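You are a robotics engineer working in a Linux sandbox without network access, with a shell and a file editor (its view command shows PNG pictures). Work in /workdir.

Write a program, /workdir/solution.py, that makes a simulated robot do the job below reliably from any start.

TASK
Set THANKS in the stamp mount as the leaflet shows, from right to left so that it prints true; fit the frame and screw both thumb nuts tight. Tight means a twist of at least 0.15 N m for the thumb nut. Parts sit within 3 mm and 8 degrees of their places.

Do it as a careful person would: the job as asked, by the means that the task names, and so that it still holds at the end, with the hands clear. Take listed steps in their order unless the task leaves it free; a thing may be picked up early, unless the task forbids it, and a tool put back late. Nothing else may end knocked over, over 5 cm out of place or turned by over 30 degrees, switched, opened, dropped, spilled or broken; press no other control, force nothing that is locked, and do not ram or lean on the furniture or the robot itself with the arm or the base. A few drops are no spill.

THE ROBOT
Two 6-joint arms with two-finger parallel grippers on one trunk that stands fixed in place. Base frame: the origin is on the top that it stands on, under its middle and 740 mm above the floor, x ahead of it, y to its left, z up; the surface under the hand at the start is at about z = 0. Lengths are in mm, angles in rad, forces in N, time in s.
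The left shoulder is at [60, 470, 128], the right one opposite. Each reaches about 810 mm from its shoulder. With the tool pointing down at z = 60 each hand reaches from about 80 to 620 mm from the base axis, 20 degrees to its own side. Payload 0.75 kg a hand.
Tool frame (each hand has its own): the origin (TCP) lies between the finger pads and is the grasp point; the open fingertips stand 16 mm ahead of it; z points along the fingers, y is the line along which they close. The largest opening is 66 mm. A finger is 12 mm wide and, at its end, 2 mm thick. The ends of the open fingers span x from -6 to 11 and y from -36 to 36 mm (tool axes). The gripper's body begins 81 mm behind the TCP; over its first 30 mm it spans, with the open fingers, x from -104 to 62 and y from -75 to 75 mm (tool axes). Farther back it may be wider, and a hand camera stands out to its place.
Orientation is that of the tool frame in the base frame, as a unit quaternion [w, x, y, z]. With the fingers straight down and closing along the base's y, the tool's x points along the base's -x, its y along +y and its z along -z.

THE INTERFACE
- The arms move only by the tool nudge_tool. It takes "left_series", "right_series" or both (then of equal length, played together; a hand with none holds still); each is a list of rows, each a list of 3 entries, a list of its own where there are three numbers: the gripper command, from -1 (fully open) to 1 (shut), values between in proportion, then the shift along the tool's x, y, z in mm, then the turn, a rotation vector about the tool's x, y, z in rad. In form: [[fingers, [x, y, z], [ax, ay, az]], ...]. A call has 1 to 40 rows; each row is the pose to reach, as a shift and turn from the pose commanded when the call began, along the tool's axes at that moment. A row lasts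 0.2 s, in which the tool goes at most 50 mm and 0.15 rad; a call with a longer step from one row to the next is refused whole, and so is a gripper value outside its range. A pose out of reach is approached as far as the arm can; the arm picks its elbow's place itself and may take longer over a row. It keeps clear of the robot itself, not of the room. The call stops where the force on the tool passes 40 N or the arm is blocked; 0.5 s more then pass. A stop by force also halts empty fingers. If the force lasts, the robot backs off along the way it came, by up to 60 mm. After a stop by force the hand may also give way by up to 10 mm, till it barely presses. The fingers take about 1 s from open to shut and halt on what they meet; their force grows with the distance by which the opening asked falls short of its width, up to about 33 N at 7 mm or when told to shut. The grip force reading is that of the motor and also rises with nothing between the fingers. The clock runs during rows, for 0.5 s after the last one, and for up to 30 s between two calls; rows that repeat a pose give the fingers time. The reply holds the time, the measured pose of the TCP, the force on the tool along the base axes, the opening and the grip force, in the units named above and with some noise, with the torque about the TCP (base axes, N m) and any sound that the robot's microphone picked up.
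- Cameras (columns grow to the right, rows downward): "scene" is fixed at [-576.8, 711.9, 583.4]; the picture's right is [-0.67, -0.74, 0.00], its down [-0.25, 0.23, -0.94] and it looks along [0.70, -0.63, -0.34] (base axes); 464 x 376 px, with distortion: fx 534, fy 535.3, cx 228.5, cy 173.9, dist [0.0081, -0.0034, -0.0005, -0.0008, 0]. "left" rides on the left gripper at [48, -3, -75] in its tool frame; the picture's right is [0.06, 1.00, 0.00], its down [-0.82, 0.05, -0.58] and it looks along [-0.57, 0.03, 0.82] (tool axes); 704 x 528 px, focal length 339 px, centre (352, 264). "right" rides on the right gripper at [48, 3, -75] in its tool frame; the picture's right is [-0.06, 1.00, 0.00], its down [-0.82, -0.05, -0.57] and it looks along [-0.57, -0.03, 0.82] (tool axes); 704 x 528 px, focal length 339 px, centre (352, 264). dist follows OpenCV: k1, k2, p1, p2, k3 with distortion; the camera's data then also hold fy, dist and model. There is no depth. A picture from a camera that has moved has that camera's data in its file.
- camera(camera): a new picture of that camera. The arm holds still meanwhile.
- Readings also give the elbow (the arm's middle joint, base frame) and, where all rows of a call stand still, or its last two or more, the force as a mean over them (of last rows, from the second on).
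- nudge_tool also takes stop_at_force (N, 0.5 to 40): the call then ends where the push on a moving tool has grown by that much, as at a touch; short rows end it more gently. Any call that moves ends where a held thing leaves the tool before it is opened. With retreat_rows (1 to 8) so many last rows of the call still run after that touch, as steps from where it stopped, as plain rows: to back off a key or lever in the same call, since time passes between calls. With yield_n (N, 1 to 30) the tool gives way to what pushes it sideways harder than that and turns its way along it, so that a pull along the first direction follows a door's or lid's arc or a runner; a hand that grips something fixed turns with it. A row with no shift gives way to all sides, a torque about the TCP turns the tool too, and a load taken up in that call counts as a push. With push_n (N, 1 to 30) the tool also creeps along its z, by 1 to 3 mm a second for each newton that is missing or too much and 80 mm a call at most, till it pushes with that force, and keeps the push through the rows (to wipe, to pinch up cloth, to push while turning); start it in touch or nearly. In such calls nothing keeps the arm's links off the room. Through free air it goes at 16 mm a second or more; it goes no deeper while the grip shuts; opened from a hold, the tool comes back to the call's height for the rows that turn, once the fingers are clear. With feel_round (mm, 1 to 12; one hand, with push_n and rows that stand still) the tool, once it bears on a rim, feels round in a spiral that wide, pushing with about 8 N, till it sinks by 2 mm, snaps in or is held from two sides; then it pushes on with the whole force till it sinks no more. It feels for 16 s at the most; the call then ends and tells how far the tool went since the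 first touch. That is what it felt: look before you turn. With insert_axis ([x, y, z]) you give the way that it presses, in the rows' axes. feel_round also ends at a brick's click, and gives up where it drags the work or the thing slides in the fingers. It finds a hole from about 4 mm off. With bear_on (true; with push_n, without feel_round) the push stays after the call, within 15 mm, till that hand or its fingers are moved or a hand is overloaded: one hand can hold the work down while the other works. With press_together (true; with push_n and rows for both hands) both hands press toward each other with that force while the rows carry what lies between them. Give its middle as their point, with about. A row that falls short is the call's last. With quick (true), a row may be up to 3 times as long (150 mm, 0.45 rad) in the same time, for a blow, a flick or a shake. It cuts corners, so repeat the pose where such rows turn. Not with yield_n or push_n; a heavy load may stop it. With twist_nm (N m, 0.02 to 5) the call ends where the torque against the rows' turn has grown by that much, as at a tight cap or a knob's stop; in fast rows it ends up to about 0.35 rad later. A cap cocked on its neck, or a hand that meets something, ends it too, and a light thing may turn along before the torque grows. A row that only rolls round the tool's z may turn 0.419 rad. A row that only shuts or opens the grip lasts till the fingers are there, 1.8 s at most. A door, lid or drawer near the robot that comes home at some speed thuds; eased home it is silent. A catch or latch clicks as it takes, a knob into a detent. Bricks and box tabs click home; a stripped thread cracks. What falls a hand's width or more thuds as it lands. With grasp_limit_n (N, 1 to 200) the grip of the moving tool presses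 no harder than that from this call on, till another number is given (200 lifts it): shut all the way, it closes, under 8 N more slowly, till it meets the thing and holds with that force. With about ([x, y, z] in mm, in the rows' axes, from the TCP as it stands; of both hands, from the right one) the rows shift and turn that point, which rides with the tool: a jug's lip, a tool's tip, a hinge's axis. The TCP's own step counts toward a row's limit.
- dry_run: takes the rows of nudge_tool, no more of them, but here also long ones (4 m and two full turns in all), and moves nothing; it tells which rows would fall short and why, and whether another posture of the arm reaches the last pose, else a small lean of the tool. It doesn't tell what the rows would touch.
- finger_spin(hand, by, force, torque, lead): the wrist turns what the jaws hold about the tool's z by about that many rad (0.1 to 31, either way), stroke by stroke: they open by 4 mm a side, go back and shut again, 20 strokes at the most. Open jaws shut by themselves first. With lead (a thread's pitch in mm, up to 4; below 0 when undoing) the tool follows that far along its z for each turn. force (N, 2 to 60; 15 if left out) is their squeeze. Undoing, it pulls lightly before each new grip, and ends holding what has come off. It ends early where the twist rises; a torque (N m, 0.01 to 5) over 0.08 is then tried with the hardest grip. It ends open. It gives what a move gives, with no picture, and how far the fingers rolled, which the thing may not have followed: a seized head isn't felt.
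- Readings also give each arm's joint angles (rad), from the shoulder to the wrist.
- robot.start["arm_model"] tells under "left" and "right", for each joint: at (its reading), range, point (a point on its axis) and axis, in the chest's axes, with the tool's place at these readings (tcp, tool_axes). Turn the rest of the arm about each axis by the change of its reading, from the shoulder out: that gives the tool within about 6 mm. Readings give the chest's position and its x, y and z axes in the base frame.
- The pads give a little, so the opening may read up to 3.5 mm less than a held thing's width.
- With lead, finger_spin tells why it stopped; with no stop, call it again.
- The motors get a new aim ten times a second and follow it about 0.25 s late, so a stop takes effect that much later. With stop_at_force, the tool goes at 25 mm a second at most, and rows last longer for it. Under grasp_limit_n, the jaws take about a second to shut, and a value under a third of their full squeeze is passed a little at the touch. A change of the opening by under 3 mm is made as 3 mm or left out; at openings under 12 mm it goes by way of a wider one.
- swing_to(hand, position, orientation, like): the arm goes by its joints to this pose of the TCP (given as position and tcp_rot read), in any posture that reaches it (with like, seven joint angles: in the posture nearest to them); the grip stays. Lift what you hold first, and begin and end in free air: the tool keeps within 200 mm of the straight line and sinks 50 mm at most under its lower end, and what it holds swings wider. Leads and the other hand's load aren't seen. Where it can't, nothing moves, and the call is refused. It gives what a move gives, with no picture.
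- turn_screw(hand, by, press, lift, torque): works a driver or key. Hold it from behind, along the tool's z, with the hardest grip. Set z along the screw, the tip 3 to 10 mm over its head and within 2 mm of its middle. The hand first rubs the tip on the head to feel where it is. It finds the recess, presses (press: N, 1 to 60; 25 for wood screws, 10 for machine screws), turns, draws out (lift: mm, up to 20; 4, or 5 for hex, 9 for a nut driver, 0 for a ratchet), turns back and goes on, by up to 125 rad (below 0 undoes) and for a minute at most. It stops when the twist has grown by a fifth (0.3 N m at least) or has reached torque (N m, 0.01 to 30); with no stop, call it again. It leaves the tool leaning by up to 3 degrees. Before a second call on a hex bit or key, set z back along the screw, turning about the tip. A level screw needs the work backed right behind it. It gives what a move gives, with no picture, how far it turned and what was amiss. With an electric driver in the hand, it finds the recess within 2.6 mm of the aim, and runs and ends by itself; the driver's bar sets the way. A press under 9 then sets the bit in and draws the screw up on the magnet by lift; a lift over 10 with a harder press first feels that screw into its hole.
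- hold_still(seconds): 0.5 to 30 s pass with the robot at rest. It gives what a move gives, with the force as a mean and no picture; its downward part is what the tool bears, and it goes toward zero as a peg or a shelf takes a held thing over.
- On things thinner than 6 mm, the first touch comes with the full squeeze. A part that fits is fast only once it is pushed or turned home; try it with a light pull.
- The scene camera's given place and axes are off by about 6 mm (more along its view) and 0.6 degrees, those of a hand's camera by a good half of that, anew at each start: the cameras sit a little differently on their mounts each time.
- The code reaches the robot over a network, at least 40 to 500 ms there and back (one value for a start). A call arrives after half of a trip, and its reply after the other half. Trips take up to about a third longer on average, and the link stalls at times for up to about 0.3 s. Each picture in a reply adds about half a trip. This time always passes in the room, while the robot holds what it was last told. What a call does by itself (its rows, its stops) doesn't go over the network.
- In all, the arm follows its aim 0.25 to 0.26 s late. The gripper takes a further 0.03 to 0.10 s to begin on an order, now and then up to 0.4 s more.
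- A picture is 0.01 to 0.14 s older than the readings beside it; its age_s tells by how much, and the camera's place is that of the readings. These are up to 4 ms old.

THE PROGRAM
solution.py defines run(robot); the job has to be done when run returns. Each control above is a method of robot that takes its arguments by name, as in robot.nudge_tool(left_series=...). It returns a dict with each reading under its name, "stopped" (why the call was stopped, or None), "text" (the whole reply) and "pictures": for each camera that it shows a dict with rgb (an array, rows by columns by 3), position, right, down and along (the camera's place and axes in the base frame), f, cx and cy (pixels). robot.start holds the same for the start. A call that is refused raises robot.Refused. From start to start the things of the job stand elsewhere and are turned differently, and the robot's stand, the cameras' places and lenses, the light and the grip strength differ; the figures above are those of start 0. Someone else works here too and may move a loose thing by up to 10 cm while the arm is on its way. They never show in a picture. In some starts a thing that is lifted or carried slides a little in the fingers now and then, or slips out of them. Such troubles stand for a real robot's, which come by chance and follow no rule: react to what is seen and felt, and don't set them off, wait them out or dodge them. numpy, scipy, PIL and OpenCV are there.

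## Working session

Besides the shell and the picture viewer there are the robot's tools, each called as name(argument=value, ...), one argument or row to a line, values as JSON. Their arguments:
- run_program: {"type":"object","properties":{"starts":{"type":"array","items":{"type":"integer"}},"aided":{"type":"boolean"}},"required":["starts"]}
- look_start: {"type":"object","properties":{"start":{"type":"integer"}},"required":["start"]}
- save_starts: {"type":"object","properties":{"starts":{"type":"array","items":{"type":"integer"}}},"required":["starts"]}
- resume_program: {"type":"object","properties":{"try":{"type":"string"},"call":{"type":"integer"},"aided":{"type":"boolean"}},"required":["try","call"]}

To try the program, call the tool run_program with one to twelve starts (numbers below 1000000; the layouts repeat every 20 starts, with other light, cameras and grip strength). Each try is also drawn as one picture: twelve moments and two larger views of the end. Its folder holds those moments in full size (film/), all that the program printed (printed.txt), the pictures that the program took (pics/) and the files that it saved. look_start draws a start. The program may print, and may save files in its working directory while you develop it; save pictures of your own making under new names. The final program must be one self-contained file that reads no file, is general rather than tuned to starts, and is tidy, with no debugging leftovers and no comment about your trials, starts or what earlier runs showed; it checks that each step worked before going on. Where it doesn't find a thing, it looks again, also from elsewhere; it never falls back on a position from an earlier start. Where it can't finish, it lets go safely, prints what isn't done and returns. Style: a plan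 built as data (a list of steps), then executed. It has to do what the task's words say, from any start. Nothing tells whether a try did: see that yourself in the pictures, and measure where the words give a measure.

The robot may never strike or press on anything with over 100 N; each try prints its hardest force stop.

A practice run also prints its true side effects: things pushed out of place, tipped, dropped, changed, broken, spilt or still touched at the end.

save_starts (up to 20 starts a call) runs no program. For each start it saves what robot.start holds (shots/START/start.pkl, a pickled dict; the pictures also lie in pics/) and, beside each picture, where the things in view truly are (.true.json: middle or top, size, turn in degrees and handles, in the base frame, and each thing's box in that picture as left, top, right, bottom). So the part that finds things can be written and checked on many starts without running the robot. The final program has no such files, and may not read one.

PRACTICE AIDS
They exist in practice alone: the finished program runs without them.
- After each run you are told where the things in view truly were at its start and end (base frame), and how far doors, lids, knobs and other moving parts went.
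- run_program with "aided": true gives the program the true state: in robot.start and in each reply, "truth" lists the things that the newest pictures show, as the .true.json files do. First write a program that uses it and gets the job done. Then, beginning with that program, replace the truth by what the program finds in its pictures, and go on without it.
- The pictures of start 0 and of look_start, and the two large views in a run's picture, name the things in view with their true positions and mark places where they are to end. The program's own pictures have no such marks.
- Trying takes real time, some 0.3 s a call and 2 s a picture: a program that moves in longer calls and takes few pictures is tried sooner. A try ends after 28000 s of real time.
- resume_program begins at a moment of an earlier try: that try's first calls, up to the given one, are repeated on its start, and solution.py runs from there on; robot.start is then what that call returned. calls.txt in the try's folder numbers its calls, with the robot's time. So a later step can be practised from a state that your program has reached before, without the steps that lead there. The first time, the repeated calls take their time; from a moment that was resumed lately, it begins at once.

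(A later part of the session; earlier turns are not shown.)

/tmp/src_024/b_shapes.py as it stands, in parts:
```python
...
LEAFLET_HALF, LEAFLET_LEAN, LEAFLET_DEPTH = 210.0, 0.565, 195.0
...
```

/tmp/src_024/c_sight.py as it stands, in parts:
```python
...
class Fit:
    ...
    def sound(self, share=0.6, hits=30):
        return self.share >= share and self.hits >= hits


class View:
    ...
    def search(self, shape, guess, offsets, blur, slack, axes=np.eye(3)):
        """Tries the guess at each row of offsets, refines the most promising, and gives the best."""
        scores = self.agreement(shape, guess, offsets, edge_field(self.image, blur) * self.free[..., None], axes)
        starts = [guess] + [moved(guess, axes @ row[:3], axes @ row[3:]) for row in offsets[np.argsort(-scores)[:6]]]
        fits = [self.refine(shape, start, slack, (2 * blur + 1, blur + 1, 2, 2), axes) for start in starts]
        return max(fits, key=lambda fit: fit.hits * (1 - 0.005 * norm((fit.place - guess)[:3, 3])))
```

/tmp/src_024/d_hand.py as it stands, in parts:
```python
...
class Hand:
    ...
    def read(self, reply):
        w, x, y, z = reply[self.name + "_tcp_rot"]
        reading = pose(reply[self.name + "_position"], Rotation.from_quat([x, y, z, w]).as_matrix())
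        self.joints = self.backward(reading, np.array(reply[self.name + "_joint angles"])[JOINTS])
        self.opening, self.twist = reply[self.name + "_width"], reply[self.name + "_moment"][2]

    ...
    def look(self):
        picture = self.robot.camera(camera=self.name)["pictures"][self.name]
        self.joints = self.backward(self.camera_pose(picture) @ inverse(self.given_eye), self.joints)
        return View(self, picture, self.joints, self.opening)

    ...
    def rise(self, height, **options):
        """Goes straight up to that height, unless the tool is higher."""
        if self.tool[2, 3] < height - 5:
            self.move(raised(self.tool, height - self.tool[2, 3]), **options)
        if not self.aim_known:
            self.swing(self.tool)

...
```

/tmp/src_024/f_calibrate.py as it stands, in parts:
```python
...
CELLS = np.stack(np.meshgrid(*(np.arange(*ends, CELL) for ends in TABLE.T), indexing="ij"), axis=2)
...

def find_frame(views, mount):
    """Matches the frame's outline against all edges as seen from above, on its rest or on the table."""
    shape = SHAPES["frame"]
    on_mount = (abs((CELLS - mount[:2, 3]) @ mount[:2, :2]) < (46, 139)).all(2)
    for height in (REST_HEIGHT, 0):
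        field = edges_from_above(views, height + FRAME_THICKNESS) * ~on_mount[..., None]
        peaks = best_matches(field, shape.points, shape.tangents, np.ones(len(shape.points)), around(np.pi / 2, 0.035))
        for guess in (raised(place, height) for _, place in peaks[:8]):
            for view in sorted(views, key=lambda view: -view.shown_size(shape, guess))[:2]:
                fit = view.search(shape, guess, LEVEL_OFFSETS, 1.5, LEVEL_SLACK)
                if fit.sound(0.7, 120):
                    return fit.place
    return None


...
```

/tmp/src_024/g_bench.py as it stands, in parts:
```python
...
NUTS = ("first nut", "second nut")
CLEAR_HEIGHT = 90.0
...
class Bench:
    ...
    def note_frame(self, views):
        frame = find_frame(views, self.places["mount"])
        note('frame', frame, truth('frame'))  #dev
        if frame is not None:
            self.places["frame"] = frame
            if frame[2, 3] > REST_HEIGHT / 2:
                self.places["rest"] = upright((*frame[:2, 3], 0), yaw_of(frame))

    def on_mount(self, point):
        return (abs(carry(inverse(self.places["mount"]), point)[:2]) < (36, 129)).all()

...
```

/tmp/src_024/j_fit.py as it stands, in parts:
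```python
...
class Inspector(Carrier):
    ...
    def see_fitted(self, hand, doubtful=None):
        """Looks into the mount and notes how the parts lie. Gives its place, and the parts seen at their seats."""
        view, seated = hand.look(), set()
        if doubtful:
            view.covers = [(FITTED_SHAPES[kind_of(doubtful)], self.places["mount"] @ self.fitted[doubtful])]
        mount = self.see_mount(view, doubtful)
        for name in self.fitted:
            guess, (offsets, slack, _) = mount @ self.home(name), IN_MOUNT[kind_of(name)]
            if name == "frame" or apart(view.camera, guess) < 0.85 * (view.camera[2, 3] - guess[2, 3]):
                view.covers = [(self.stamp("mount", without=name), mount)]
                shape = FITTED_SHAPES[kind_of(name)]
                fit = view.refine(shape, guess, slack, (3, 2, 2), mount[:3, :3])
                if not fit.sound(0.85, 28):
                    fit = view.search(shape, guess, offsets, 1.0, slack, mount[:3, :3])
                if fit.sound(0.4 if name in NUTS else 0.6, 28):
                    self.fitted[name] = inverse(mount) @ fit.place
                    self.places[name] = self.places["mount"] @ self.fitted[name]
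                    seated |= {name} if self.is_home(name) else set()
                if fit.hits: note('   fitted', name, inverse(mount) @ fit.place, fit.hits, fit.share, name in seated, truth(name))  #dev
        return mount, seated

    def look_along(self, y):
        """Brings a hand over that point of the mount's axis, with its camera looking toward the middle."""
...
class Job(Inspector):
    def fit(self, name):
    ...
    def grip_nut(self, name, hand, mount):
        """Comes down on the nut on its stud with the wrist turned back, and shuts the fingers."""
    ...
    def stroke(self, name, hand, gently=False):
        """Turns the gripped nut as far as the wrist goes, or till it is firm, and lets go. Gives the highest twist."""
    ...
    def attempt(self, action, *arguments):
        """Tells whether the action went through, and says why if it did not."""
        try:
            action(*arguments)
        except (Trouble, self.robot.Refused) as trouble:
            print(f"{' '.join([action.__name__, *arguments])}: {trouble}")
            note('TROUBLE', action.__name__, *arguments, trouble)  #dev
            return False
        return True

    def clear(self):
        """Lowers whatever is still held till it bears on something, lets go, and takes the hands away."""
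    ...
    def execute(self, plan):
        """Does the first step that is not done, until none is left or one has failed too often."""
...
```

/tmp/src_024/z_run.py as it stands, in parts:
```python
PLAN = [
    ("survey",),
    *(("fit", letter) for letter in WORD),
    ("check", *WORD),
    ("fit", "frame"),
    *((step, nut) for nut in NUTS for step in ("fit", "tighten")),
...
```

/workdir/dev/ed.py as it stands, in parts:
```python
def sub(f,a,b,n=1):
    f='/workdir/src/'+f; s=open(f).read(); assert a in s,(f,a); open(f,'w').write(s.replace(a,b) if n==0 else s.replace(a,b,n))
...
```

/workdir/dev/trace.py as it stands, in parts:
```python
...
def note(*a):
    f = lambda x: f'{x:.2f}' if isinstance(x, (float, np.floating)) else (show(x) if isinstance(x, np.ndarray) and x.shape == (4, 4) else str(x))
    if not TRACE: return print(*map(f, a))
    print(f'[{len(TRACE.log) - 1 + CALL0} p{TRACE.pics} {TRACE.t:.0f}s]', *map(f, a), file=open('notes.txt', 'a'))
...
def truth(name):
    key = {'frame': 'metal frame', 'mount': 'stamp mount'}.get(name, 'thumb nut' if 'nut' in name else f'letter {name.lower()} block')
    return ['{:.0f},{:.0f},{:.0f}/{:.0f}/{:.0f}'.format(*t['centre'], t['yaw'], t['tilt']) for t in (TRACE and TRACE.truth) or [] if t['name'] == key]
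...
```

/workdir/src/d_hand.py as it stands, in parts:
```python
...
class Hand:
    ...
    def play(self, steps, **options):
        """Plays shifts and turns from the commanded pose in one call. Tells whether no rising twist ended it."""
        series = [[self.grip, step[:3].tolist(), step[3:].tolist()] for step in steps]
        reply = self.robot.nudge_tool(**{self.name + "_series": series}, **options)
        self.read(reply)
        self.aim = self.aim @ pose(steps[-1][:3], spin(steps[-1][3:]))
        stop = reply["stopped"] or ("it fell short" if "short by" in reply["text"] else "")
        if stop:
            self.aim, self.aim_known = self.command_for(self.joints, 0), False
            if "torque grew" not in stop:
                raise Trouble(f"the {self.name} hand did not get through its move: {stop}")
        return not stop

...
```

```bash
cd /workdir; for f in $(grep -l "TROUBLE fit frame the .*left the tool" runs/02[0-9]_*/notes.txt runs/019*/notes.txt 2>/dev/null); do echo == $f; grep -E "spot frame|TROUBLE fit frame" $f | cut -c1-125; done; for f in $(grep -l "TROUBLE fit .* nut the .*left the tool" runs/02[0-9]_*/notes.txt); do echo == $f; grep -B3 -A9 -E "TROUBLE fit .* nut the .*left the tool" $f | grep -E "spot|TROUBLE|fallen" | sed 's/did not get through its move: //' | cut -c1-90; done; python3 - <<'EOF'
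import glob,re,collections
good=collections.defaultdict(list)
for f in glob.glob('/workdir/runs/02[1246]_*/notes.txt'):
    if '026_start301' in f or '026_start306' in f: continue
    for l in open(f):
        m=re.search(r'fitted (\w+(?: nut)?) <.*?> (\d+) ([\d.]+) (True|False)',l)
        if m and m[4]=='True': good['nut' if 'nut' in m[1] else m[1]].append(float(m[3]))
import numpy as np
for k,v in good.items(): print(k,len(v),np.percentile(v,[0,1,5,20,50]).round(2))
EOF
```

```text
== runs/022_start211/notes.txt
[174 p41 339s] spot frame <252.2 -71.2 11.4 y-1.3 t0.1,-0.1> 211 1.00 True ['246,-75,14/-92/0']
[178 p41 349s] TROUBLE fit frame the right hand did not get through its move: stopped in row 6 (right hand): the held thing l
[191 p45 379s] spot frame <251.6 -72.2 11.2 y-1.2 t0.0,-0.1> 211 1.00 True ['246,-76,14/-92/0']
== runs/023_start304/notes.txt
[189 p46 308s] spot frame <244.5 39.5 12.6 y-7.6 t0.5,-0.1> 196 1.00 True ['248,37,14/-97/0']
[193 p46 316s] TROUBLE fit frame the right hand did not get through its move: stopped in row 5 (right hand): the held thing l
[208 p50 352s] spot frame <242.0 39.0 12.5 y-6.7 t0.3,0.0> 196 0.99 True ['246,37,14/-96/0']
== runs/024_start411/notes.txt
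[176 p42 310s] spot frame <251.7 -69.1 11.8 y-1.3 t0.4,0.0> 204 0.98 True []
[180 p42 318s] TROUBLE fit frame the right hand did not get through its move: stopped in row 6 (right hand): the held thing l
[193 p46 347s] spot frame <249.2 -70.1 11.6 y0.0 t0.1,0.0> 205 0.98 True []
== runs/026_start331/notes.txt
[418 p122 787s] spot frame <252.4 -72.3 11.5 y-1.5 t0.1,-0.1> 209 1.00 True ['246,-75,14/-92/0']
[422 p122 794s] TROUBLE fit frame the right hand did not get through its move: stopped in row 6 (right hand): the held thing 
[435 p126 821s] spot frame <255.6 -71.4 11.6 y-2.2 t-0.0,-0.1> 208 1.00 True ['249,-75,14/-93/0']
== runs/020_start2/notes.txt
[222 p48 377s] spot first nut <156.8 68.4 0.3 y-0.0 t0.2,0.0> 66 0.75 ['155,70,6/95/0', '4
[226 p48 384s] TROUBLE fit first nut the right hand stopped in row 6 (right hand): the hel
[231 p49 389s] spot first nut <158.0 57.0 -0.3 y0.0 t0.2,-0.0> 65 0.74 ['156,59,6/100/0', 
[235 p50 393s] spot first nut <158.3 56.9 -0.1 y-0.0 t-0.1,0.0> 68 0.77 ['156,59,6/100/0',
== runs/021_start7/notes.txt
[367 p58 688s] TROUBLE fit second nut the right hand stopped in row 7 (right hand): the he
[372 p59 694s] spot second nut <479.8 -2.0 -0.5 y0.0 t-0.1,0.2> 80 0.90 ['478,-1,6/129/0',
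[378 p60 708s] spot second nut <479.8 -2.8 -0.7 y-0.0 t0.1,-0.1> 76 0.92 ['478,-1,6/129/0'
[387 p60 724s] TROUBLE fit second nut the left hand stopped in row 14 (left hand): the hel
[421 p74 769s] spot second nut <413.5 50.5 0.2 y0.0 t-0.0,-0.0> 66 0.75 ['412,52,6/48/0', 
== runs/022_start202/notes.txt
[353 p57 756s] TROUBLE fit second nut the right hand stopped in row 7 (right hand): the he
[357 p58 761s] spot second nut <197.0 29.2 -0.3 y0.0 t-0.1,-0.1> 76 0.84 True ['195,31,6/1
[360 p59 767s] spot second nut <196.0 29.5 -0.0 y-0.0 t0.1,-0.0> 65 0.75 True ['195,31,6/1
== runs/022_start203/notes.txt
[318 p53 728s] TROUBLE fit second nut the right hand stopped in row 6 (right hand): the he
[323 p54 738s] spot second nut <149.6 -28.4 -0.7 y-0.0 t-0.0,0.0> 77 0.86 True ['149,-28,6
[327 p55 748s] spot second nut <150.1 -30.2 -0.1 y0.0 t0.0,-0.0> 66 0.75 True ['149,-28,6/
== runs/022_start214/notes.txt
[217 p49 360s] spot first nut <421.4 -268.1 0.2 y0.0 t-0.1,0.0> 77 0.89 True ['152,-62,6/-
[221 p49 368s] TROUBLE fit first nut the right hand stopped in row 6 (right hand): the hel
[225 p50 372s] spot first nut <428.1 -291.4 0.1 y0.0 t-0.2,-0.0> 80 0.89 True ['152,-62,6/
[228 p51 376s] spot first nut <427.6 -291.7 0.5 y0.0 t-0.1,-0.0> 78 0.90 True ['152,-62,6/
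[342 p56 643s] spot second nut <150.0 -65.6 -0.1 y0.0 t-0.1,0.1> 69 0.79 True ['152,-62,6/
[346 p56 650s] TROUBLE fit second nut the right hand stopped in row 6 (right hand): the he
[350 p57 656s] spot second nut <156.5 -87.8 0.1 y-0.0 t-0.1,-0.1> 72 0.82 True ['159,-85,6
[353 p58 661s] spot second nut <156.2 -88.5 -0.2 y-0.0 t0.0,-0.0> 69 0.79 True ['159,-85,6
== runs/024_start410/notes.txt
[363 p57 727s] spot second nut <271.3 -256.3 0.0 y-0.0 t0.1,-0.0> 60 0.69 True []
[367 p57 734s] TROUBLE fit second nut the right hand stopped in row 6 (right hand): the he
[371 p58 739s] spot second nut <269.4 -244.5 -0.4 y0.0 t-0.1,-0.1> 86 0.97 True []
[374 p59 744s] spot second nut <269.5 -243.9 0.1 y0.0 t0.2,0.0> 60 0.69 True []
== runs/024_start411/notes.txt
[350 p60 728s] TROUBLE fit second nut the left hand stopped in row 7 (left hand): the held
[354 p61 733s] spot second nut <477.6 136.2 -0.3 y0.0 t-0.1,0.1> 78 0.87 True []
[357 p62 741s] spot second nut <478.1 136.2 -0.1 y0.0 t-0.0,-0.0> 59 0.66 True []
[373 p64 770s] spot second nut <202.5 46.0 -0.9 y-0.0 t0.1,0.1> 63 0.72 True []
[377 p64 777s] TROUBLE fit second nut the right hand stopped in row 6 (right hand): the he
[382 p65 786s] spot second nut <199.9 45.9 0.1 y0.0 t-0.1,0.2> 78 0.88 True []
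[386 p66 795s] spot second nut <199.0 47.8 -0.4 y0.0 t0.1,0.1> 56 0.64 True []
T 436 [0.86 0.91 0.93 0.98 1.  ]
H 454 [0.72 0.8  0.83 0.88 0.97]
A 427 [0.81 0.85 0.88 0.9  0.92]
N 332 [0.77 0.8  0.85 0.88 0.97]
K 319 [0.79 0.81 0.86 0.9  0.95]
S 260 [0.71 0.73 0.75 0.8  0.84]
frame 342 [0.86 0.91 0.93 0.97 0.98]
nut 203 [0.56 0.59 0.72 0.82 0.86]
```

```bash
cd /workdir; cat > /tmp/e3.py <<'EOF'
exec(open('dev/ed.py').read())
sub('j_fit.py','if fit.sound(0.4 if name in NUTS else 0.6, 28):','if fit.sound(0.4 if name in NUTS else 0.7, 28):')
sub('f_calibrate.py','def find_frame(views, mount):','def find_frame(views, mount, leaflet):')
sub('f_calibrate.py','''    on_mount = (abs((CELLS - mount[:2, 3]) @ mount[:2, :2]) < (46, 139)).all(2)
''','''    on_mount = (abs((CELLS - mount[:2, 3]) @ mount[:2, :2]) < (46, 139)).all(2)
    x, y = ((CELLS - leaflet[:2, 3]) @ leaflet[:2, :2]).transpose(2, 0, 1)
    taken = on_mount | (x > 0) & (abs(y) < LEAFLET_HALF)
''')
sub('f_calibrate.py','* ~on_mount[..., None]','* ~taken[..., None]')
sub('g_bench.py','frame = find_frame(views, self.places["mount"])','frame = find_frame(views, self.places["mount"], self.places["leaflet"]) if views else None')
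sub('j_fit.py','''        except (Trouble, self.robot.Refused) as trouble:
''','''        except Exception as trouble:
''')
sub('j_fit.py','''            note('TROUBLE', action.__name__, *arguments, trouble)  #dev
''','''            note('TROUBLE', action.__name__, *arguments, trouble if isinstance(trouble, (Trouble, self.robot.Refused)) else _tb.format_exc())  #dev
''')
EOF
python3 /tmp/e3.py; cat > dev/x_retest.py <<'EOF'
# practice only: after the job, grips each nut again and logs the twist at which it starts to turn
job.execute(PLAN)
for name in NUTS:
    if ('tighten', name) in job.done:
        hand = job.look_along(job.fitted[name][1, 3]); mount, _ = job.see_fitted(hand, name)
        note('RETEST', name, truth(name))
        job.grip_nut(name, hand, mount); job.stroke(name, hand, gently=True); hand.rise(CLEAR_HEIGHT); hand.look()
        note('RETESTED', name, truth(name))
job.clear()
EOF
python3 dev/build.py --extra dev/x_retest.py; grep -B14 "STEP .* fit second nut" runs/026_start305/notes.txt | grep tighten | cut -c1-120 | head -3; grep -E "\] (tighten|stroke)" runs/026_start327/notes.txt | sed -n '9,45p' | cut -d']' -f2-3 | cut -c1-70
```

```text
1756 lines
[375 p65 802s] tighten 0.20 24.40 ['286,-27,35/-104/0', '266,-311,6/53/0'] ['286,-119,20/-90/0']
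[376 p65 803s] tighten 0.22 24.40 ['286,-27,35/-106/0', '266,-311,6/53/0'] ['285,-119,20/-90/0']
[377 p65 804s] tighten 0.32 24.40 ['286,-27,35/-108/0', '266,-311,6/53/0'] ['285,-119,20/-90/0']
 tighten 0.19 24.40 ['466,-10,6/138/0', '336,23,35/100/0'] ['335,-69,2
 tighten 0.26 24.40 ['466,-10,6/138/0', '336,23,35/99/0'] ['335,-69,20
 tighten 0.23 24.40 ['466,-10,6/138/0', '336,23,35/97/0'] ['335,-69,20
 tighten 0.28 24.40 ['466,-10,6/138/0', '336,23,35/95/0'] ['335,-69,20
 tighten 0.30 24.40 ['466,-10,6/138/0', '336,23,35/93/0'] ['335,-69,20
 tighten 0.31 24.40 ['466,-10,6/138/0', '336,23,35/92/0'] ['335,-69,20
 stroke 0.00 <337.9 23.8 49.9 y88.3 t0.2,-0.3> 25.00 ([5.2, -10.5, 8.6
 tighten 0.23 25.00 ['466,-10,6/138/0', '335,22,35/92/0'] ['335,-70,20
 tighten 0.22 24.80 ['466,-10,6/138/0', '336,22,35/91/0'] ['335,-70,20
 tighten 0.15 24.80 ['466,-10,6/138/0', '336,22,35/91/0'] ['335,-70,20
 tighten 0.08 24.60 ['466,-10,6/138/0', '336,22,35/91/0'] ['335,-70,20
 stroke 0.05 <338.5 23.8 50.5 y86.0 t0.1,-0.3> 24.40 ([-0.9, 2.1, 1.2]
 tighten 0.18 24.40 ['466,-10,6/138/0', '336,22,35/99/0'] ['336,-70,20
 tighten 0.16 24.40 ['466,-10,6/138/0', '336,22,35/98/0'] ['335,-70,20
 tighten 0.24 24.40 ['466,-10,6/138/0', '336,22,35/96/0'] ['335,-70,20
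 tighten 0.20 24.40 ['466,-10,6/138/0', '336,22,36/95/0'] ['335,-70,21
 tighten 0.29 24.40 ['466,-10,6/138/0', '336,22,36/94/0'] ['335,-70,21
 tighten 0.33 24.40 ['466,-10,6/138/0', '336,22,36/92/0'] ['335,-70,21
 stroke -0.00 <338.6 23.1 51.9 y89.1 t0.0,-0.3> 25.00 ([5.0, -9.8, 6.9
 tighten 0.23 25.00 ['466,-10,6/138/0', '336,22,35/92/0'] ['335,-70,20
 tighten 0.24 24.80 ['466,-10,6/138/0', '336,22,35/92/0'] ['335,-70,20
 tighten 0.19 24.60 ['466,-10,6/138/0', '336,22,35/92/0'] ['335,-70,20
 tighten 0.07 24.60 ['466,-10,6/138/0', '336,22,35/92/0'] ['335,-70,20
 stroke 3.23 <337.0 -165.5 53.1 y-96.6 t0.3,0.4> 24.40 ([2.4, 2.8, 2.8
 stroke 5.18 <336.3 -167.0 54.2 y-96.8 t0.4,0.3> 24.40 ([0.8, 0.3, 6.1
 stroke 5.18 <336.9 -166.5 54.2 y-97.2 t-0.1,0.4> 24.40 ([-1.5, -1.3, 
 stroke 5.17 <337.1 -166.0 51.1 y-97.1 t-0.5,0.2> 24.60 ([0.5, 0.6, 6.
 stroke 5.17 <336.9 -166.6 51.9 y-97.0 t-0.2,0.2> 24.60 ([3.0, 3.6, 7.
 stroke 5.17 <336.7 -166.8 51.0 y-97.2 t-0.2,0.3> 24.80 ([0.2, -0.2, 8
 stroke 5.17 <337.0 -166.4 50.3 y-97.2 t-0.4,0.3> 24.80 ([2.1, 3.7, 8.
 stroke 3.37 <340.7 -163.2 51.7 y5.9 t0.2,0.1> 25.00 ([-2.8, -2.0, -2.
 tighten 0.18 25.00 ['336,-163,35/-147/0', '334,21,35/93/0'] ['335,-71
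 tighten 0.27 25.00 ['336,-162,35/-148/0', '336,22,35/92/0'] ['336,-70
 tighten 0.24 25.00 ['335,-162,35/-150/0', '336,22,35/92/0'] ['336,-70
 tighten 0.24 25.00 ['335,-162,35/-150/0', '336,22,35/92/0'] ['336,-70
 tighten 0.31 25.00 ['335,-162,35/-150/0', '336,22,35/92/0'] ['336,-70
 tighten 0.20 25.00 ['335,-162,35/-150/0', '336,22,35/92/0'] ['336,-70
```

run_program(
  starts=[412,413,414,415,416,417,418,419,427,430,431,434],
  aided=true,
)

```text
start 412: the program ran to its end; ended at 1103 s after 498 calls; force stops 0; side effects: none; picture: runs/027_start412/film.png
truly, at the start (base frame, mm): letter t block middle [359.0, 3.0, 14.0], turned 98.0 degrees; letter h block middle [388.0, 51.0, 14.0], turned -136.0 degrees; letter a block middle [439.0, 82.0, 14.0], turned 141.0 degrees; letter n block middle [245.0, -367.0, 14.0], turned -62.0 degrees; letter k block middle [387.0, -99.0, 14.0], turned -149.0 degrees; letter s block middle [403.0, -328.0, 14.0], turned -74.0 degrees; metal frame middle [153.0, -144.0, 14.0], turned -115.0 degrees; thumb nut middle [272.0, 53.0, 6.0], turned 164.0 degrees; thumb nut middle [335.0, -436.0, 6.0], turned 108.0 degrees; letter o block middle [389.0, -40.0, 14.0], turned -94.0 degrees; stamp mount middle [285.0, -170.0, 20.0], turned -90.0 degrees; frame rest middle [153.0, -144.0, 6.0], turned -115.0 degrees; letter u block middle [385.0, -196.0, 14.0], turned -87.0 degrees; wooden rod middle [188.0, 336.0, 20.0], turned 90.0 degrees; leaflet middle [575.0, -215.0, 133.0], turned -88.0 degrees; yellow ribbon spool middle [392.0, 336.0, 42.0], turned 0.0 degrees
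truly, at the end (base frame, mm): letter t block middle [286.0, -218.0, 32.0], turned -90.0 degrees; letter h block middle [286.0, -199.0, 32.0], turned 90.0 degrees; letter a block middle [286.0, -180.0, 32.0], turned -90.0 degrees; letter n block middle [286.0, -161.0, 32.0], turned 90.0 degrees; letter k block middle [286.0, -142.0, 32.0], turned -90.0 degrees; letter s block middle [286.0, -123.0, 32.0], turned -90.0 degrees; metal frame middle [286.0, -169.0, 28.0], turned 90.0 degrees; thumb nut middle [286.0, -77.0, 35.0], turned -124.0 degrees; thumb nut middle [286.0, -261.0, 35.0], turned 177.0 degrees; wooden rod middle [188.0, 336.0, 20.0], turned 90.0 degrees; rod rest middle [188.0, 333.0, 11.0], turned -90.0 degrees; stamp mount middle [286.0, -169.0, 20.0], turned -90.0 degrees; letter u block middle [385.0, -196.0, 14.0], turned -87.0 degrees; frame rest middle [153.0, -145.0, 6.0], turned -115.0 degrees; leaflet middle [575.0, -215.0, 133.0], turned -88.0 degrees; letter o block middle [389.0, -40.0, 14.0], turned -94.0 degrees
The first nut is tight: the wrist read 0.33 and 0.25 N m.
The second nut is tight: the wrist read 0.35 and 0.38 N m.
THANKS is set, the frame is on and both nuts are tight.

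start 413: the program ran to its end; ended at 1096 s after 521 calls; force stops 0; side effects: none; picture: runs/027_start413/film.png
truly, at the start (base frame, mm): letter t block middle [420.0, 134.0, 14.0], turned 73.0 degrees; letter h block middle [385.0, 92.0, 14.0], turned -90.0 degrees; letter a block middle [232.0, 166.0, 14.0], turned 159.0 degrees; letter n block middle [236.0, -322.0, 14.0], turned -7.0 degrees; letter k block middle [114.0, -6.0, 14.0], turned 34.0 degrees; letter s block middle [431.0, -293.0, 14.0], turned 66.0 degrees; metal frame middle [230.0, -92.0, 14.0], turned -96.0 degrees; thumb nut middle [264.0, 84.0, 6.0], turned 71.0 degrees; thumb nut middle [360.0, -376.0, 6.0], turned 104.0 degrees; letter o block middle [439.0, 60.0, 14.0], turned -94.0 degrees; stamp mount middle [335.0, -70.0, 20.0], turned -90.0 degrees; frame rest middle [230.0, -92.0, 6.0], turned -96.0 degrees; letter u block middle [435.0, -96.0, 14.0], turned -87.0 degrees; leaflet middle [580.0, -72.0, 133.0], turned -90.0 degrees; yellow ribbon spool middle [442.0, 436.0, 42.0], turned 0.0 degrees; rod rest middle [238.0, 433.0, 11.0], turned -90.0 degrees
truly, at the end (base frame, mm): letter t block middle [335.0, -118.0, 32.0], turned -90.0 degrees; letter h block middle [335.0, -99.0, 32.0], turned -90.0 degrees; letter a block middle [335.0, -80.0, 32.0], turned -91.0 degrees; letter n block middle [335.0, -61.0, 32.0], turned 90.0 degrees; letter k block middle [335.0, -42.0, 32.0], turned -90.0 degrees; letter s block middle [335.0, -23.0, 32.0], turned -90.0 degrees; metal frame middle [335.0, -69.0, 28.0], turned 90.0 degrees; thumb nut middle [335.0, -161.0, 35.0], turned 146.0 degrees; thumb nut middle [336.0, 23.0, 35.0], turned -179.0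 degrees; wooden rod middle [238.0, 436.0, 20.0], turned 90.0 degrees; rod rest middle [238.0, 433.0, 11.0], turned -90.0 degrees; dispenser cradle middle [335.0, 540.0, 29.0], turned -90.0 degrees; frame rest middle [230.0, -92.0, 6.0], turned -96.0 degrees; stamp mount middle [335.0, -69.0, 20.0], turned -90.0 degrees; spool rest middle [442.0, 540.0, 18.0], turned -90.0 degrees; letter u block middle [435.0, -96.0, 14.0], turned -87.0 degrees
The first nut is tight: the wrist read 0.31 and 0.28 N m.
The second nut is tight: the wrist read 0.31 and 0.33 N m.
THANKS is set, the frame is on and both nuts are tight.

start 414: the program ran to its end; ended at 1060 s after 506 calls; force stops 0; side effects: none; picture: runs/027_start414/film.png
truly, at the start (base frame, mm): letter t block middle [294.0, 119.0, 14.0], turned 31.0 degrees; letter h block middle [199.0, -342.0, 14.0], turned -161.0 degrees; letter a block middle [442.0, -22.0, 14.0], turned -178.0 degrees; letter n block middle [159.0, -193.0, 14.0], turned 60.0 degrees; letter k block middle [336.0, -304.0, 14.0], turned -124.0 degrees; letter s block middle [392.0, -117.0, 14.0], turned -8.0 degrees; metal frame middle [228.0, -139.0, 14.0], turned -89.0 degrees; thumb nut middle [152.0, -62.0, 6.0], turned -110.0 degrees; thumb nut middle [426.0, -261.0, 6.0], turned 3.0 degrees; letter o block middle [439.0, 60.0, 14.0], turned -94.0 degrees; stamp mount middle [335.0, -70.0, 20.0], turned -90.0 degrees; letter u block middle [435.0, -96.0, 14.0], turned -87.0 degrees; frame rest middle [228.0, -139.0, 6.0], turned -89.0 degrees; leaflet middle [601.0, -120.0, 133.0], turned -87.0 degrees
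truly, at the end (base frame, mm): letter t block middle [335.0, -119.0, 32.0], turned -90.0 degrees; letter h block middle [335.0, -100.0, 32.0], turned -90.0 degrees; letter a block middle [335.0, -81.0, 32.0], turned -90.0 degrees; letter n block middle [335.0, -62.0, 32.0], turned -90.0 degrees; letter k block middle [335.0, -43.0, 32.0], turned -90.0 degrees; letter s block middle [335.0, -24.0, 32.0], turned -90.0 degrees; metal frame middle [335.0, -71.0, 28.0], turned 90.0 degrees; thumb nut middle [334.0, -162.0, 35.0], turned -38.0 degrees; thumb nut middle [336.0, 22.0, 35.0], turned 75.0 degrees; wooden rod middle [238.0, 436.0, 20.0], turned 90.0 degrees; rod rest middle [238.0, 433.0, 11.0], turned -90.0 degrees; frame rest middle [228.0, -139.0, 6.0], turned -89.0 degrees; dispenser cradle middle [335.0, 540.0, 29.0], turned -90.0 degrees; stamp mount middle [335.0, -70.0, 20.0], turned -90.0 degrees; spool rest middle [442.0, 540.0, 18.0], turned -90.0 degrees; letter u block middle [435.0, -96.0, 14.0], turned -87.0 degrees
The first nut is tight: the wrist read 0.32 and 0.34 N m.
The second nut is tight: the wrist read 0.30 and 0.32 N m.
THANKS is set, the frame is on and both nuts are tight.

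start 415: the program ran to its end; ended at 1839 s after 730 calls; force stops 0; side effects: none; picture: runs/027_start415/film.png
truly, at the start (base frame, mm): letter t block middle [381.0, 105.0, 14.0], turned 65.0 degrees; letter h block middle [253.0, -341.0, 14.0], turned -3.0 degrees; letter a block middle [229.0, 149.0, 14.0], turned 92.0 degrees; letter n block middle [411.0, -353.0, 14.0], turned 130.0 degrees; letter k block middle [438.0, -134.0, 14.0], turned -46.0 degrees; letter s block middle [104.0, -158.0, 14.0], turned -177.0 degrees; metal frame middle [164.0, -62.0, 14.0], turned -88.0 degrees; thumb nut middle [304.0, -315.0, 6.0], turned -100.0 degrees; thumb nut middle [177.0, -247.0, 6.0], turned -67.0 degrees; letter o block middle [389.0, 10.0, 14.0], turned -94.0 degrees; stamp mount middle [285.0, -120.0, 20.0], turned -90.0 degrees; letter u block middle [385.0, -146.0, 14.0], turned -87.0 degrees; frame rest middle [164.0, -62.0, 6.0], turned -88.0 degrees; leaflet middle [584.0, -239.0, 133.0], turned -89.0 degrees; yellow ribbon spool middle [392.0, 386.0, 42.0], turned 0.0 degrees
truly, at the end (base frame, mm): letter t block middle [286.0, -167.0, 32.0], turned -90.0 degrees; letter h block middle [286.0, -148.0, 32.0], turned -90.0 degrees; letter a block middle [286.0, -129.0, 32.0], turned -90.0 degrees; letter n block middle [285.0, -111.0, 32.0], turned -90.0 degrees; letter k block middle [285.0, -92.0, 32.0], turned -90.0 degrees; letter s block middle [285.0, -73.0, 32.0], turned -90.0 degrees; metal frame middle [285.0, -118.0, 28.0], turned 90.0 degrees; thumb nut middle [286.0, -27.0, 35.0], turned -153.0 degrees; thumb nut middle [285.0, -211.0, 35.0], turned 2.0 degrees; stamp mount middle [285.0, -119.0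, 20.0], turned -90.0 degrees; letter u block middle [385.0, -146.0, 14.0], turned -87.0 degrees; leaflet middle [584.0, -239.0, 133.0], turned -89.0 degrees; frame rest middle [164.0, -62.0, 6.0], turned -88.0 degrees; letter o block middle [389.0, 10.0, 14.0], turned -94.0 degrees
fit first nut: the right hand did not get through its move: stopped in row 5 (right hand): the held thing left the tool; the commanded pose is now the measured one
tighten first nut: first nut turns freely at its seat, and is to be turned over
The first nut is tight: the wrist read 0.31 and 0.23 N m.
The second nut is tight: the wrist read 0.32 and 0.32 N m.
THANKS is set, the frame is on and both nuts are tight.

start 416: the program ran to its end; ended at 948 s after 467 calls; force stops 0; side effects: none; picture: runs/027_start416/film.png
truly, at the start (base frame, mm): letter t block middle [463.0, -171.0, 14.0], turned 170.0 degrees; letter h block middle [375.0, -361.0, 14.0], turned 168.0 degrees; letter a block middle [337.0, 255.0, 14.0], turned 10.0 degrees; letter n block middle [137.0, -202.0, 14.0], turned -120.0 degrees; letter k block middle [397.0, 133.0, 14.0], turned -13.0 degrees; letter s block middle [261.0, -241.0, 14.0], turned 61.0 degrees; metal frame middle [237.0, -9.0, 14.0], turned -87.0 degrees; thumb nut middle [459.0, 131.0, 6.0], turned 160.0 degrees; thumb nut middle [279.0, -306.0, 6.0], turned 43.0 degrees; stamp mount middle [335.0, -70.0, 20.0], turned -90.0 degrees; letter o block middle [439.0, 60.0, 14.0], turned -94.0 degrees; letter u block middle [435.0, -96.0, 14.0], turned -87.0 degrees; frame rest middle [237.0, -9.0, 6.0], turned -87.0 degrees; leaflet middle [631.0, -37.0, 133.0], turned -89.0 degrees; wooden rod middle [238.0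, 436.0, 20.0], turned 90.0 degrees; yellow ribbon spool middle [442.0, 436.0, 42.0], turned 0.0 degrees
truly, at the end (base frame, mm): letter t block middle [335.0, -119.0, 32.0], turned -91.0 degrees; letter h block middle [335.0, -100.0, 32.0], turned 89.0 degrees; letter a block middle [335.0, -81.0, 32.0], turned -91.0 degrees; letter n block middle [335.0, -62.0, 32.0], turned 90.0 degrees; letter k block middle [335.0, -43.0, 32.0], turned -90.0 degrees; letter s block middle [336.0, -23.0, 32.0], turned -90.0 degrees; metal frame middle [335.0, -70.0, 28.0], turned 90.0 degrees; thumb nut middle [336.0, 22.0, 35.0], turned 52.0 degrees; thumb nut middle [334.0, -162.0, 35.0], turned 112.0 degrees; wooden rod middle [238.0, 436.0, 20.0], turned 90.0 degrees; rod rest middle [238.0, 433.0, 11.0], turned -90.0 degrees; yellow ribbon spool middle [442.0, 436.0, 42.0], turned 0.0 degrees; red ribbon spool middle [442.0, 488.0, 42.0], turned 0.0 degrees; dispenser cradle middle [335.0, 540.0, 29.0], turned -90.0 degrees; blue ribbon spool middle [442.0, 540.0, 42.0], turned 0.0 degrees; stamp mount middle [335.0, -70.0, 20.0], turned -91.0 degrees
The first nut is tight: the wrist read 0.30 and 0.29 N m.
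The second nut is tight: the wrist read 0.31 and 0.33 N m.
THANKS is set, the frame is on and both nuts are tight.

start 417: the program ran to its end; ended at 1114 s after 513 calls; force stops 0; side effects: none; picture: runs/027_start417/film.png
truly, at the start (base frame, mm): letter t block middle [273.0, 40.0, 14.0], turned -69.0 degrees; letter h block middle [438.0, -145.0, 14.0], turned 23.0 degrees; letter a block middle [411.0, -252.0, 14.0], turned -2.0 degrees; letter n block middle [165.0, -185.0, 14.0], turned -30.0 degrees; letter k block middle [351.0, -336.0, 14.0], turned -98.0 degrees; letter s block middle [433.0, -88.0, 14.0], turned 114.0 degrees; metal frame middle [245.0, -132.0, 14.0], turned -88.0 degrees; thumb nut middle [411.0, 28.0, 6.0], turned -103.0 degrees; thumb nut middle [458.0, -302.0, 6.0], turned 23.0 degrees; green ribbon spool middle [442.0, 492.0, 42.0], turned 0.0 degrees; blue ribbon spool middle [442.0, 440.0, 42.0], turned 0.0 degrees; orange ribbon spool middle [442.0, 544.0, 42.0], turned 0.0 degrees; red ribbon spool middle [442.0, 388.0, 42.0], turned 0.0 degrees; dispenser cradle middle [335.0, 440.0, 29.0], turned -90.0 degrees; spool rest middle [442.0, 440.0, 18.0], turned -90.0 degrees; yellow ribbon spool middle [442.0, 336.0, 42.0], turned 0.0 degrees
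truly, at the end (base frame, mm): letter t block middle [335.0, -219.0, 32.0], turned -90.0 degrees; letter h block middle [335.0, -200.0, 32.0], turned -90.0 degrees; letter a block middle [335.0, -181.0, 32.0], turned -90.0 degrees; letter n block middle [335.0, -162.0, 32.0], turned 90.0 degrees; letter k block middle [335.0, -143.0, 32.0], turned -90.0 degrees; letter s block middle [335.0, -125.0, 32.0], turned -90.0 degrees; metal frame middle [335.0, -171.0, 28.0], turned 90.0 degrees; thumb nut middle [336.0, -79.0, 35.0], turned -34.0 degrees; thumb nut middle [335.0, -263.0, 35.0], turned 4.0 degrees; wooden rod middle [238.0, 336.0, 20.0], turned 90.0 degrees; rod rest middle [238.0, 333.0, 11.0], turned -90.0 degrees; dispenser cradle middle [335.0, 440.0, 29.0], turned -90.0 degrees; yellow ribbon spool middle [442.0, 336.0, 42.0], turned 0.0 degrees; red ribbon spool middle [442.0, 388.0, 42.0], turned 0.0 degrees; blue ribbon spool middle [442.0, 440.0, 42.0], turned 0.0 degrees; stamp mount middle [335.0, -171.0, 20.0], turned -90.0 degrees
The first nut is tight: the wrist read 0.26 and 0.30 N m.
The second nut is tight: the wrist read 0.32 and 0.26 N m.
THANKS is set, the frame is on and both nuts are tight.

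start 418: the program ran to its end; ended at 1074 s after 451 calls; force stops 0; side effects: none; picture: runs/027_start418/film.png
truly, at the start (base frame, mm): letter t block middle [420.0, -247.0, 14.0], turned -78.0 degrees; letter h block middle [364.0, -392.0, 14.0], turned 56.0 degrees; letter a block middle [469.0, 194.0, 14.0], turned 176.0 degrees; letter n block middle [185.0, -123.0, 14.0], turned -95.0 degrees; letter k block middle [263.0, 139.0, 14.0], turned 140.0 degrees; letter s block middle [444.0, -145.0, 14.0], turned 43.0 degrees; metal frame middle [245.0, -73.0, 14.0], turned -91.0 degrees; thumb nut middle [351.0, 113.0, 6.0], turned 6.0 degrees; thumb nut middle [268.0, -240.0, 6.0], turned -78.0 degrees; letter o block middle [439.0, 60.0, 14.0], turned -94.0 degrees; letter u block middle [435.0, -96.0, 14.0], turned -87.0 degrees; stamp mount middle [335.0, -70.0, 20.0], turned -90.0 degrees; frame rest middle [245.0, -73.0, 6.0], turned -91.0 degrees; leaflet middle [612.0, -46.0, 133.0], turned -91.0 degrees; wooden rod middle [238.0, 436.0, 20.0], turned 90.0 degrees; yellow ribbon spool middle [442.0, 436.0, 42.0], turned 0.0 degrees
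truly, at the end (base frame, mm): letter t block middle [335.0, -118.0, 32.0], turned -90.0 degrees; letter h block middle [335.0, -99.0, 32.0], turned 90.0 degrees; letter a block middle [335.0, -81.0, 32.0], turned -90.0 degrees; letter n block middle [335.0, -62.0, 32.0], turned 90.0 degrees; letter k block middle [336.0, -43.0, 32.0], turned -90.0 degrees; letter s block middle [335.0, -24.0, 32.0], turned -90.0 degrees; metal frame middle [335.0, -71.0, 28.0], turned 90.0 degrees; thumb nut middle [336.0, 22.0, 35.0], turned -101.0 degrees; thumb nut middle [335.0, -162.0, 35.0], turned -8.0 degrees; wooden rod middle [238.0, 436.0, 20.0], turned 90.0 degrees; rod rest middle [238.0, 433.0, 11.0], turned -90.0 degrees; dispenser cradle middle [335.0, 540.0, 29.0], turned -90.0 degrees; frame rest middle [245.0, -73.0, 6.0], turned -91.0 degrees; stamp mount middle [335.0, -70.0, 20.0], turned -90.0 degrees; spool rest middle [442.0, 540.0, 18.0], turned -90.0 degrees; letter u block middle [435.0, -96.0, 14.0], turned -87.0 degrees
The first nut is tight: the wrist read 0.31 and 0.32 N m.
The second nut is tight: the wrist read 0.30 and 0.32 N m.
THANKS is set, the frame is on and both nuts are tight.

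start 419: the program ran to its end; ended at 1149 s after 506 calls; force stops 0; side effects: none; picture: runs/027_start419/film.png
truly, at the start (base frame, mm): letter t block middle [443.0, -202.0, 14.0], turned 130.0 degrees; letter h block middle [428.0, -301.0, 14.0], turned 125.0 degrees; letter a block middle [354.0, 187.0, 14.0], turned -52.0 degrees; letter n block middle [162.0, -241.0, 14.0], turned 7.0 degrees; letter k block middle [363.0, 121.0, 14.0], turned 15.0 degrees; letter s block middle [457.0, -33.0, 14.0], turned 32.0 degrees; metal frame middle [231.0, -67.0, 14.0], turned -93.0 degrees; thumb nut middle [142.0, -123.0, 6.0], turned -138.0 degrees; thumb nut middle [328.0, -314.0, 6.0], turned 79.0 degrees; letter o block middle [439.0, 60.0, 14.0], turned -94.0 degrees; letter u block middle [435.0, -96.0, 14.0], turned -87.0 degrees; stamp mount middle [335.0, -70.0, 20.0], turned -90.0 degrees; frame rest middle [231.0, -67.0, 6.0], turned -93.0 degrees; leaflet middle [606.0, -100.0, 133.0], turned -91.0 degrees; yellow ribbon spool middle [442.0, 436.0, 42.0], turned 0.0 degrees
truly, at the end (base frame, mm): letter t block middle [335.0, -119.0, 32.0], turned -91.0 degrees; letter h block middle [335.0, -100.0, 32.0], turned 89.0 degrees; letter a block middle [335.0, -81.0, 32.0], turned -91.0 degrees; letter n block middle [335.0, -62.0, 32.0], turned -90.0 degrees; letter k block middle [335.0, -43.0, 32.0], turned -90.0 degrees; letter s block middle [335.0, -24.0, 32.0], turned -90.0 degrees; metal frame middle [335.0, -71.0, 28.0], turned 90.0 degrees; thumb nut middle [334.0, -163.0, 35.0], turned -66.0 degrees; thumb nut middle [336.0, 21.0, 35.0], turned 148.0 degrees; wooden rod middle [238.0, 436.0, 20.0],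 turned 90.0 degrees; rod rest middle [238.0, 433.0, 11.0], turned -90.0 degrees; dispenser cradle middle [335.0, 540.0, 29.0], turned -90.0 degrees; stamp mount middle [335.0, -71.0, 20.0], turned -91.0 degrees; spool rest middle [442.0, 540.0, 18.0], turned -90.0 degrees; frame rest middle [231.0, -67.0, 6.0], turned -93.0 degrees; letter u block middle [435.0, -96.0, 14.0], turned -87.0 degrees
fit frame: the right hand did not get through its move: stopped in row 6 (right hand): the held thing left the tool; the commanded pose is now the measured one
The first nut is tight: the wrist read 0.24 and 0.26 N m.
The second nut is tight: the wrist read 0.32 and 0.30 N m.
THANKS is set, the frame is on and both nuts are tight.

start 427: the program ran to its end; ended at 1124 s after 528 calls; force stops 0; side effects: none; picture: runs/027_start427/film.png
truly, at the start (base frame, mm): letter t block middle [421.0, 111.0, 14.0], turned -15.0 degrees; letter h block middle [404.0, -290.0, 14.0], turned -138.0 degrees; letter a block middle [283.0, 106.0, 14.0], turned 169.0 degrees; letter n block middle [541.0, -308.0, 14.0], turned -50.0 degrees; letter k block middle [385.0, -66.0, 14.0], turned -2.0 degrees; letter s block middle [405.0, -13.0, 14.0], turned 7.0 degrees; metal frame middle [200.0, -55.0, 14.0], turned -112.0 degrees; thumb nut middle [466.0, -10.0, 6.0], turned 138.0 degrees; thumb nut middle [326.0, -269.0, 6.0], turned 19.0 degrees; letter o block middle [439.0, 60.0, 14.0], turned -94.0 degrees; stamp mount middle [335.0, -70.0, 20.0], turned -90.0 degrees; letter u block middle [435.0, -96.0, 14.0], turned -87.0 degrees; frame rest middle [200.0, -55.0, 6.0], turned -112.0 degrees; leaflet middle [620.0, -46.0, 133.0], turned -92.0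 degrees; yellow ribbon spool middle [442.0, 436.0, 42.0], turned 0.0 degrees
truly, at the end (base frame, mm): letter t block middle [334.0, -118.0, 32.0], turned -91.0 degrees; letter h block middle [334.0, -99.0, 32.0], turned -90.0 degrees; letter a block middle [335.0, -80.0, 32.0], turned -90.0 degrees; letter n block middle [335.0, -61.0, 32.0], turned 89.0 degrees; letter k block middle [335.0, -42.0, 32.0], turned -91.0 degrees; letter s block middle [335.0, -23.0, 32.0], turned -91.0 degrees; metal frame middle [335.0, -70.0, 28.0], turned -90.0 degrees; thumb nut middle [334.0, -161.0, 35.0], turned -154.0 degrees; thumb nut middle [336.0, 23.0, 35.0], turned 86.0 degrees; rod rest middle [238.0, 433.0, 11.0], turned -90.0 degrees; dispenser cradle middle [335.0, 540.0, 29.0], turned -90.0 degrees; stamp mount middle [335.0, -69.0, 20.0], turned -91.0 degrees; spool rest middle [442.0, 540.0, 18.0], turned -90.0 degrees; letter u block middle [435.0, -96.0, 14.0], turned -87.0 degrees; frame rest middle [200.0, -55.0, 6.0], turned -112.0 degrees; letter o block middle [439.0, 60.0, 14.0], turned -94.0 degrees
The first nut is tight: the wrist read 0.30 and 0.32 N m.
The second nut is tight: the wrist read 0.32 and 0.32 N m.
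THANKS is set, the frame is on and both nuts are tight.

start 430: the program ran to its end; ended at 1122 s after 500 calls; force stops 0; side effects: none; picture: runs/027_start430/film.png
truly, at the start (base frame, mm): letter t block middle [253.0, -362.0, 14.0], turned -126.0 degrees; letter h block middle [396.0, -100.0, 14.0], turned 3.0 degrees; letter a block middle [223.0, 152.0, 14.0], turned 112.0 degrees; letter n block middle [340.0, -277.0, 14.0], turned 98.0 degrees; letter k block middle [115.0, 12.0, 14.0], turned 20.0 degrees; letter s block middle [615.0, 65.0, 14.0], turned 11.0 degrees; metal frame middle [214.0, -85.0, 14.0], turned -93.0 degrees; thumb nut middle [376.0, 200.0, 6.0], turned -165.0 degrees; thumb nut middle [265.0, -259.0, 6.0], turned 41.0 degrees; stamp mount middle [335.0, -70.0, 20.0], turned -90.0 degrees; frame rest middle [214.0, -85.0, 6.0], turned -93.0 degrees; letter o block middle [439.0, 60.0, 14.0], turned -94.0 degrees; letter u block middle [435.0, -96.0, 14.0], turned -87.0 degrees; leaflet middle [571.0, -201.0, 133.0], turned -89.0 degrees; wooden rod middle [238.0, 436.0, 20.0], turned 90.0 degrees
truly, at the end (base frame, mm): letter t block middle [334.0, -119.0, 32.0], turned -91.0 degrees; letter h block middle [334.0, -100.0, 32.0], turned -91.0 degrees; letter a block middle [334.0, -81.0, 32.0], turned -91.0 degrees; letter n block middle [335.0, -62.0, 32.0], turned -91.0 degrees; letter k block middle [335.0, -43.0, 32.0], turned -91.0 degrees; letter s block middle [335.0, -24.0, 32.0], turned -90.0 degrees; metal frame middle [335.0, -71.0, 28.0], turned 90.0 degrees; thumb nut middle [336.0, 22.0, 35.0], turned 88.0 degrees; thumb nut middle [334.0, -162.0, 35.0], turned 114.0 degrees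; wooden rod middle [238.0, 436.0, 20.0], turned 90.0 degrees; rod rest middle [238.0, 433.0, 11.0], turned -90.0 degrees; dispenser cradle middle [335.0, 540.0, 29.0], turned -90.0 degrees; frame rest middle [214.0, -85.0, 6.0], turned -93.0 degrees; stamp mount middle [335.0, -70.0, 20.0], turned -91.0 degrees; spool rest middle [442.0, 540.0, 18.0], turned -90.0 degrees; leaflet middle [571.0, -201.0, 133.0], turned -89.0 degrees
The first nut is tight: the wrist read 0.33 and 0.25 N m.
The second nut is tight: the wrist read 0.31 and 0.30 N m.
THANKS is set, the frame is on and both nuts are tight.

start 431: the program ran to its end; ended at 1010 s after 501 calls; force stops 0; side effects: none; picture: runs/027_start431/film.png
truly, at the start (base frame, mm): letter t block middle [428.0, -280.0, 14.0], turned -159.0 degrees; letter h block middle [479.0, -259.0, 14.0], turned 71.0 degrees; letter a block middle [272.0, 106.0, 14.0], turned -71.0 degrees; letter n block middle [416.0, -39.0, 14.0], turned -26.0 degrees; letter k block middle [448.0, -152.0, 14.0], turned -10.0 degrees; letter s block middle [110.0, -117.0, 14.0], turned 25.0 degrees; metal frame middle [246.0, -75.0, 14.0], turned -92.0 degrees; thumb nut middle [471.0, 142.0, 6.0], turned 24.0 degrees; thumb nut middle [173.0, -280.0, 6.0], turned 149.0 degrees; stamp mount middle [335.0, -70.0, 20.0], turned -90.0 degrees; frame rest middle [246.0, -75.0, 6.0], turned -92.0 degrees; letter o block middle [439.0, 60.0, 14.0], turned -94.0 degrees; letter u block middle [435.0, -96.0, 14.0], turned -87.0 degrees; leaflet middle [624.0, -92.0, 133.0], turned -93.0 degrees
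truly, at the end (base frame, mm): letter t block middle [335.0, -119.0, 32.0], turned -90.0 degrees; letter h block middle [335.0, -100.0, 32.0], turned -90.0 degrees; letter a block middle [335.0, -81.0, 32.0], turned -90.0 degrees; letter n block middle [335.0, -62.0, 32.0], turned 90.0 degrees; letter k block middle [335.0, -43.0, 32.0], turned -90.0 degrees; letter s block middle [335.0, -24.0, 32.0], turned -90.0 degrees; metal frame middle [334.0, -70.0, 28.0], turned 90.0 degrees; thumb nut middle [335.0, -162.0, 35.0], turned 91.0 degrees; thumb nut middle [336.0, 22.0, 35.0], turned -139.0 degrees; wooden rod middle [238.0, 436.0, 20.0], turned 90.0 degrees; rod rest middle [238.0, 433.0, 11.0], turned -90.0 degrees; dispenser cradle middle [335.0, 540.0, 29.0], turned -90.0 degrees; frame rest middle [246.0, -75.0, 6.0], turned -92.0 degrees; stamp mount middle [335.0, -70.0, 20.0], turned -90.0 degrees; spool rest middle [442.0, 540.0, 18.0], turned -90.0 degrees; letter u block middle [435.0, -96.0, 14.0], turned -87.0 degrees
The first nut is tight: the wrist read 0.33 and 0.35 N m.
The second nut is tight: the wrist read 0.32 and 0.33 N m.
THANKS is set, the frame is on and both nuts are tight.

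start 434: the program ran to its end; ended at 984 s after 466 calls; force stops 0; side effects: none; picture: runs/027_start434/film.png
truly, at the start (base frame, mm): letter t block middle [294.0, 119.0, 14.0], turned 31.0 degrees; letter h block middle [199.0, -342.0, 14.0], turned -161.0 degrees; letter a block middle [442.0, -22.0, 14.0], turned -178.0 degrees; letter k block middle [336.0, -304.0, 14.0], turned -124.0 degrees; letter s block middle [392.0, -117.0, 14.0], turned -8.0 degrees; metal frame middle [228.0, -139.0, 14.0], turned -89.0 degrees; thumb nut middle [152.0, -62.0, 6.0], turned -110.0 degrees; thumb nut middle [426.0, -261.0, 6.0], turned 3.0 degrees; letter o block middle [439.0, 60.0, 14.0], turned -94.0 degrees; stamp mount middle [335.0, -70.0, 20.0], turned -90.0 degrees; letter u block middle [435.0, -96.0, 14.0], turned -87.0 degrees; frame rest middle [228.0, -139.0, 6.0], turned -89.0 degrees; leaflet middle [601.0, -120.0, 133.0], turned -87.0 degrees
truly, at the end (base frame, mm): letter t block middle [335.0, -119.0, 32.0], turned -90.0 degrees; letter h block middle [335.0, -100.0, 32.0], turned -90.0 degrees; letter a block middle [336.0, -81.0, 32.0], turned -90.0 degrees; letter n block middle [336.0, -62.0, 32.0], turned -90.0 degrees; letter k block middle [336.0, -43.0, 32.0], turned -90.0 degrees; letter s block middle [336.0, -24.0, 32.0], turned -90.0 degrees; metal frame middle [335.0, -71.0, 28.0], turned 90.0 degrees; thumb nut middle [335.0, -162.0, 35.0], turned -41.0 degrees; thumb nut middle [336.0, 22.0, 35.0], turned 73.0 degrees; wooden rod middle [238.0, 436.0, 20.0], turned 90.0 degrees; rod rest middle [238.0, 433.0, 11.0], turned -90.0 degrees; frame rest middle [228.0, -139.0, 6.0], turned -89.0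 degrees; dispenser cradle middle [335.0, 540.0, 29.0], turned -90.0 degrees; stamp mount middle [335.0, -70.0, 20.0], turned -90.0 degrees; spool rest middle [442.0, 540.0, 18.0], turned -90.0 degrees; letter u block middle [435.0, -96.0, 14.0], turned -87.0 degrees
The first nut is tight: the wrist read 0.30 and 0.33 N m.
The second nut is tight: the wrist read 0.34 and 0.36 N m.
THANKS is set, the frame is on and both nuts are tight.
```

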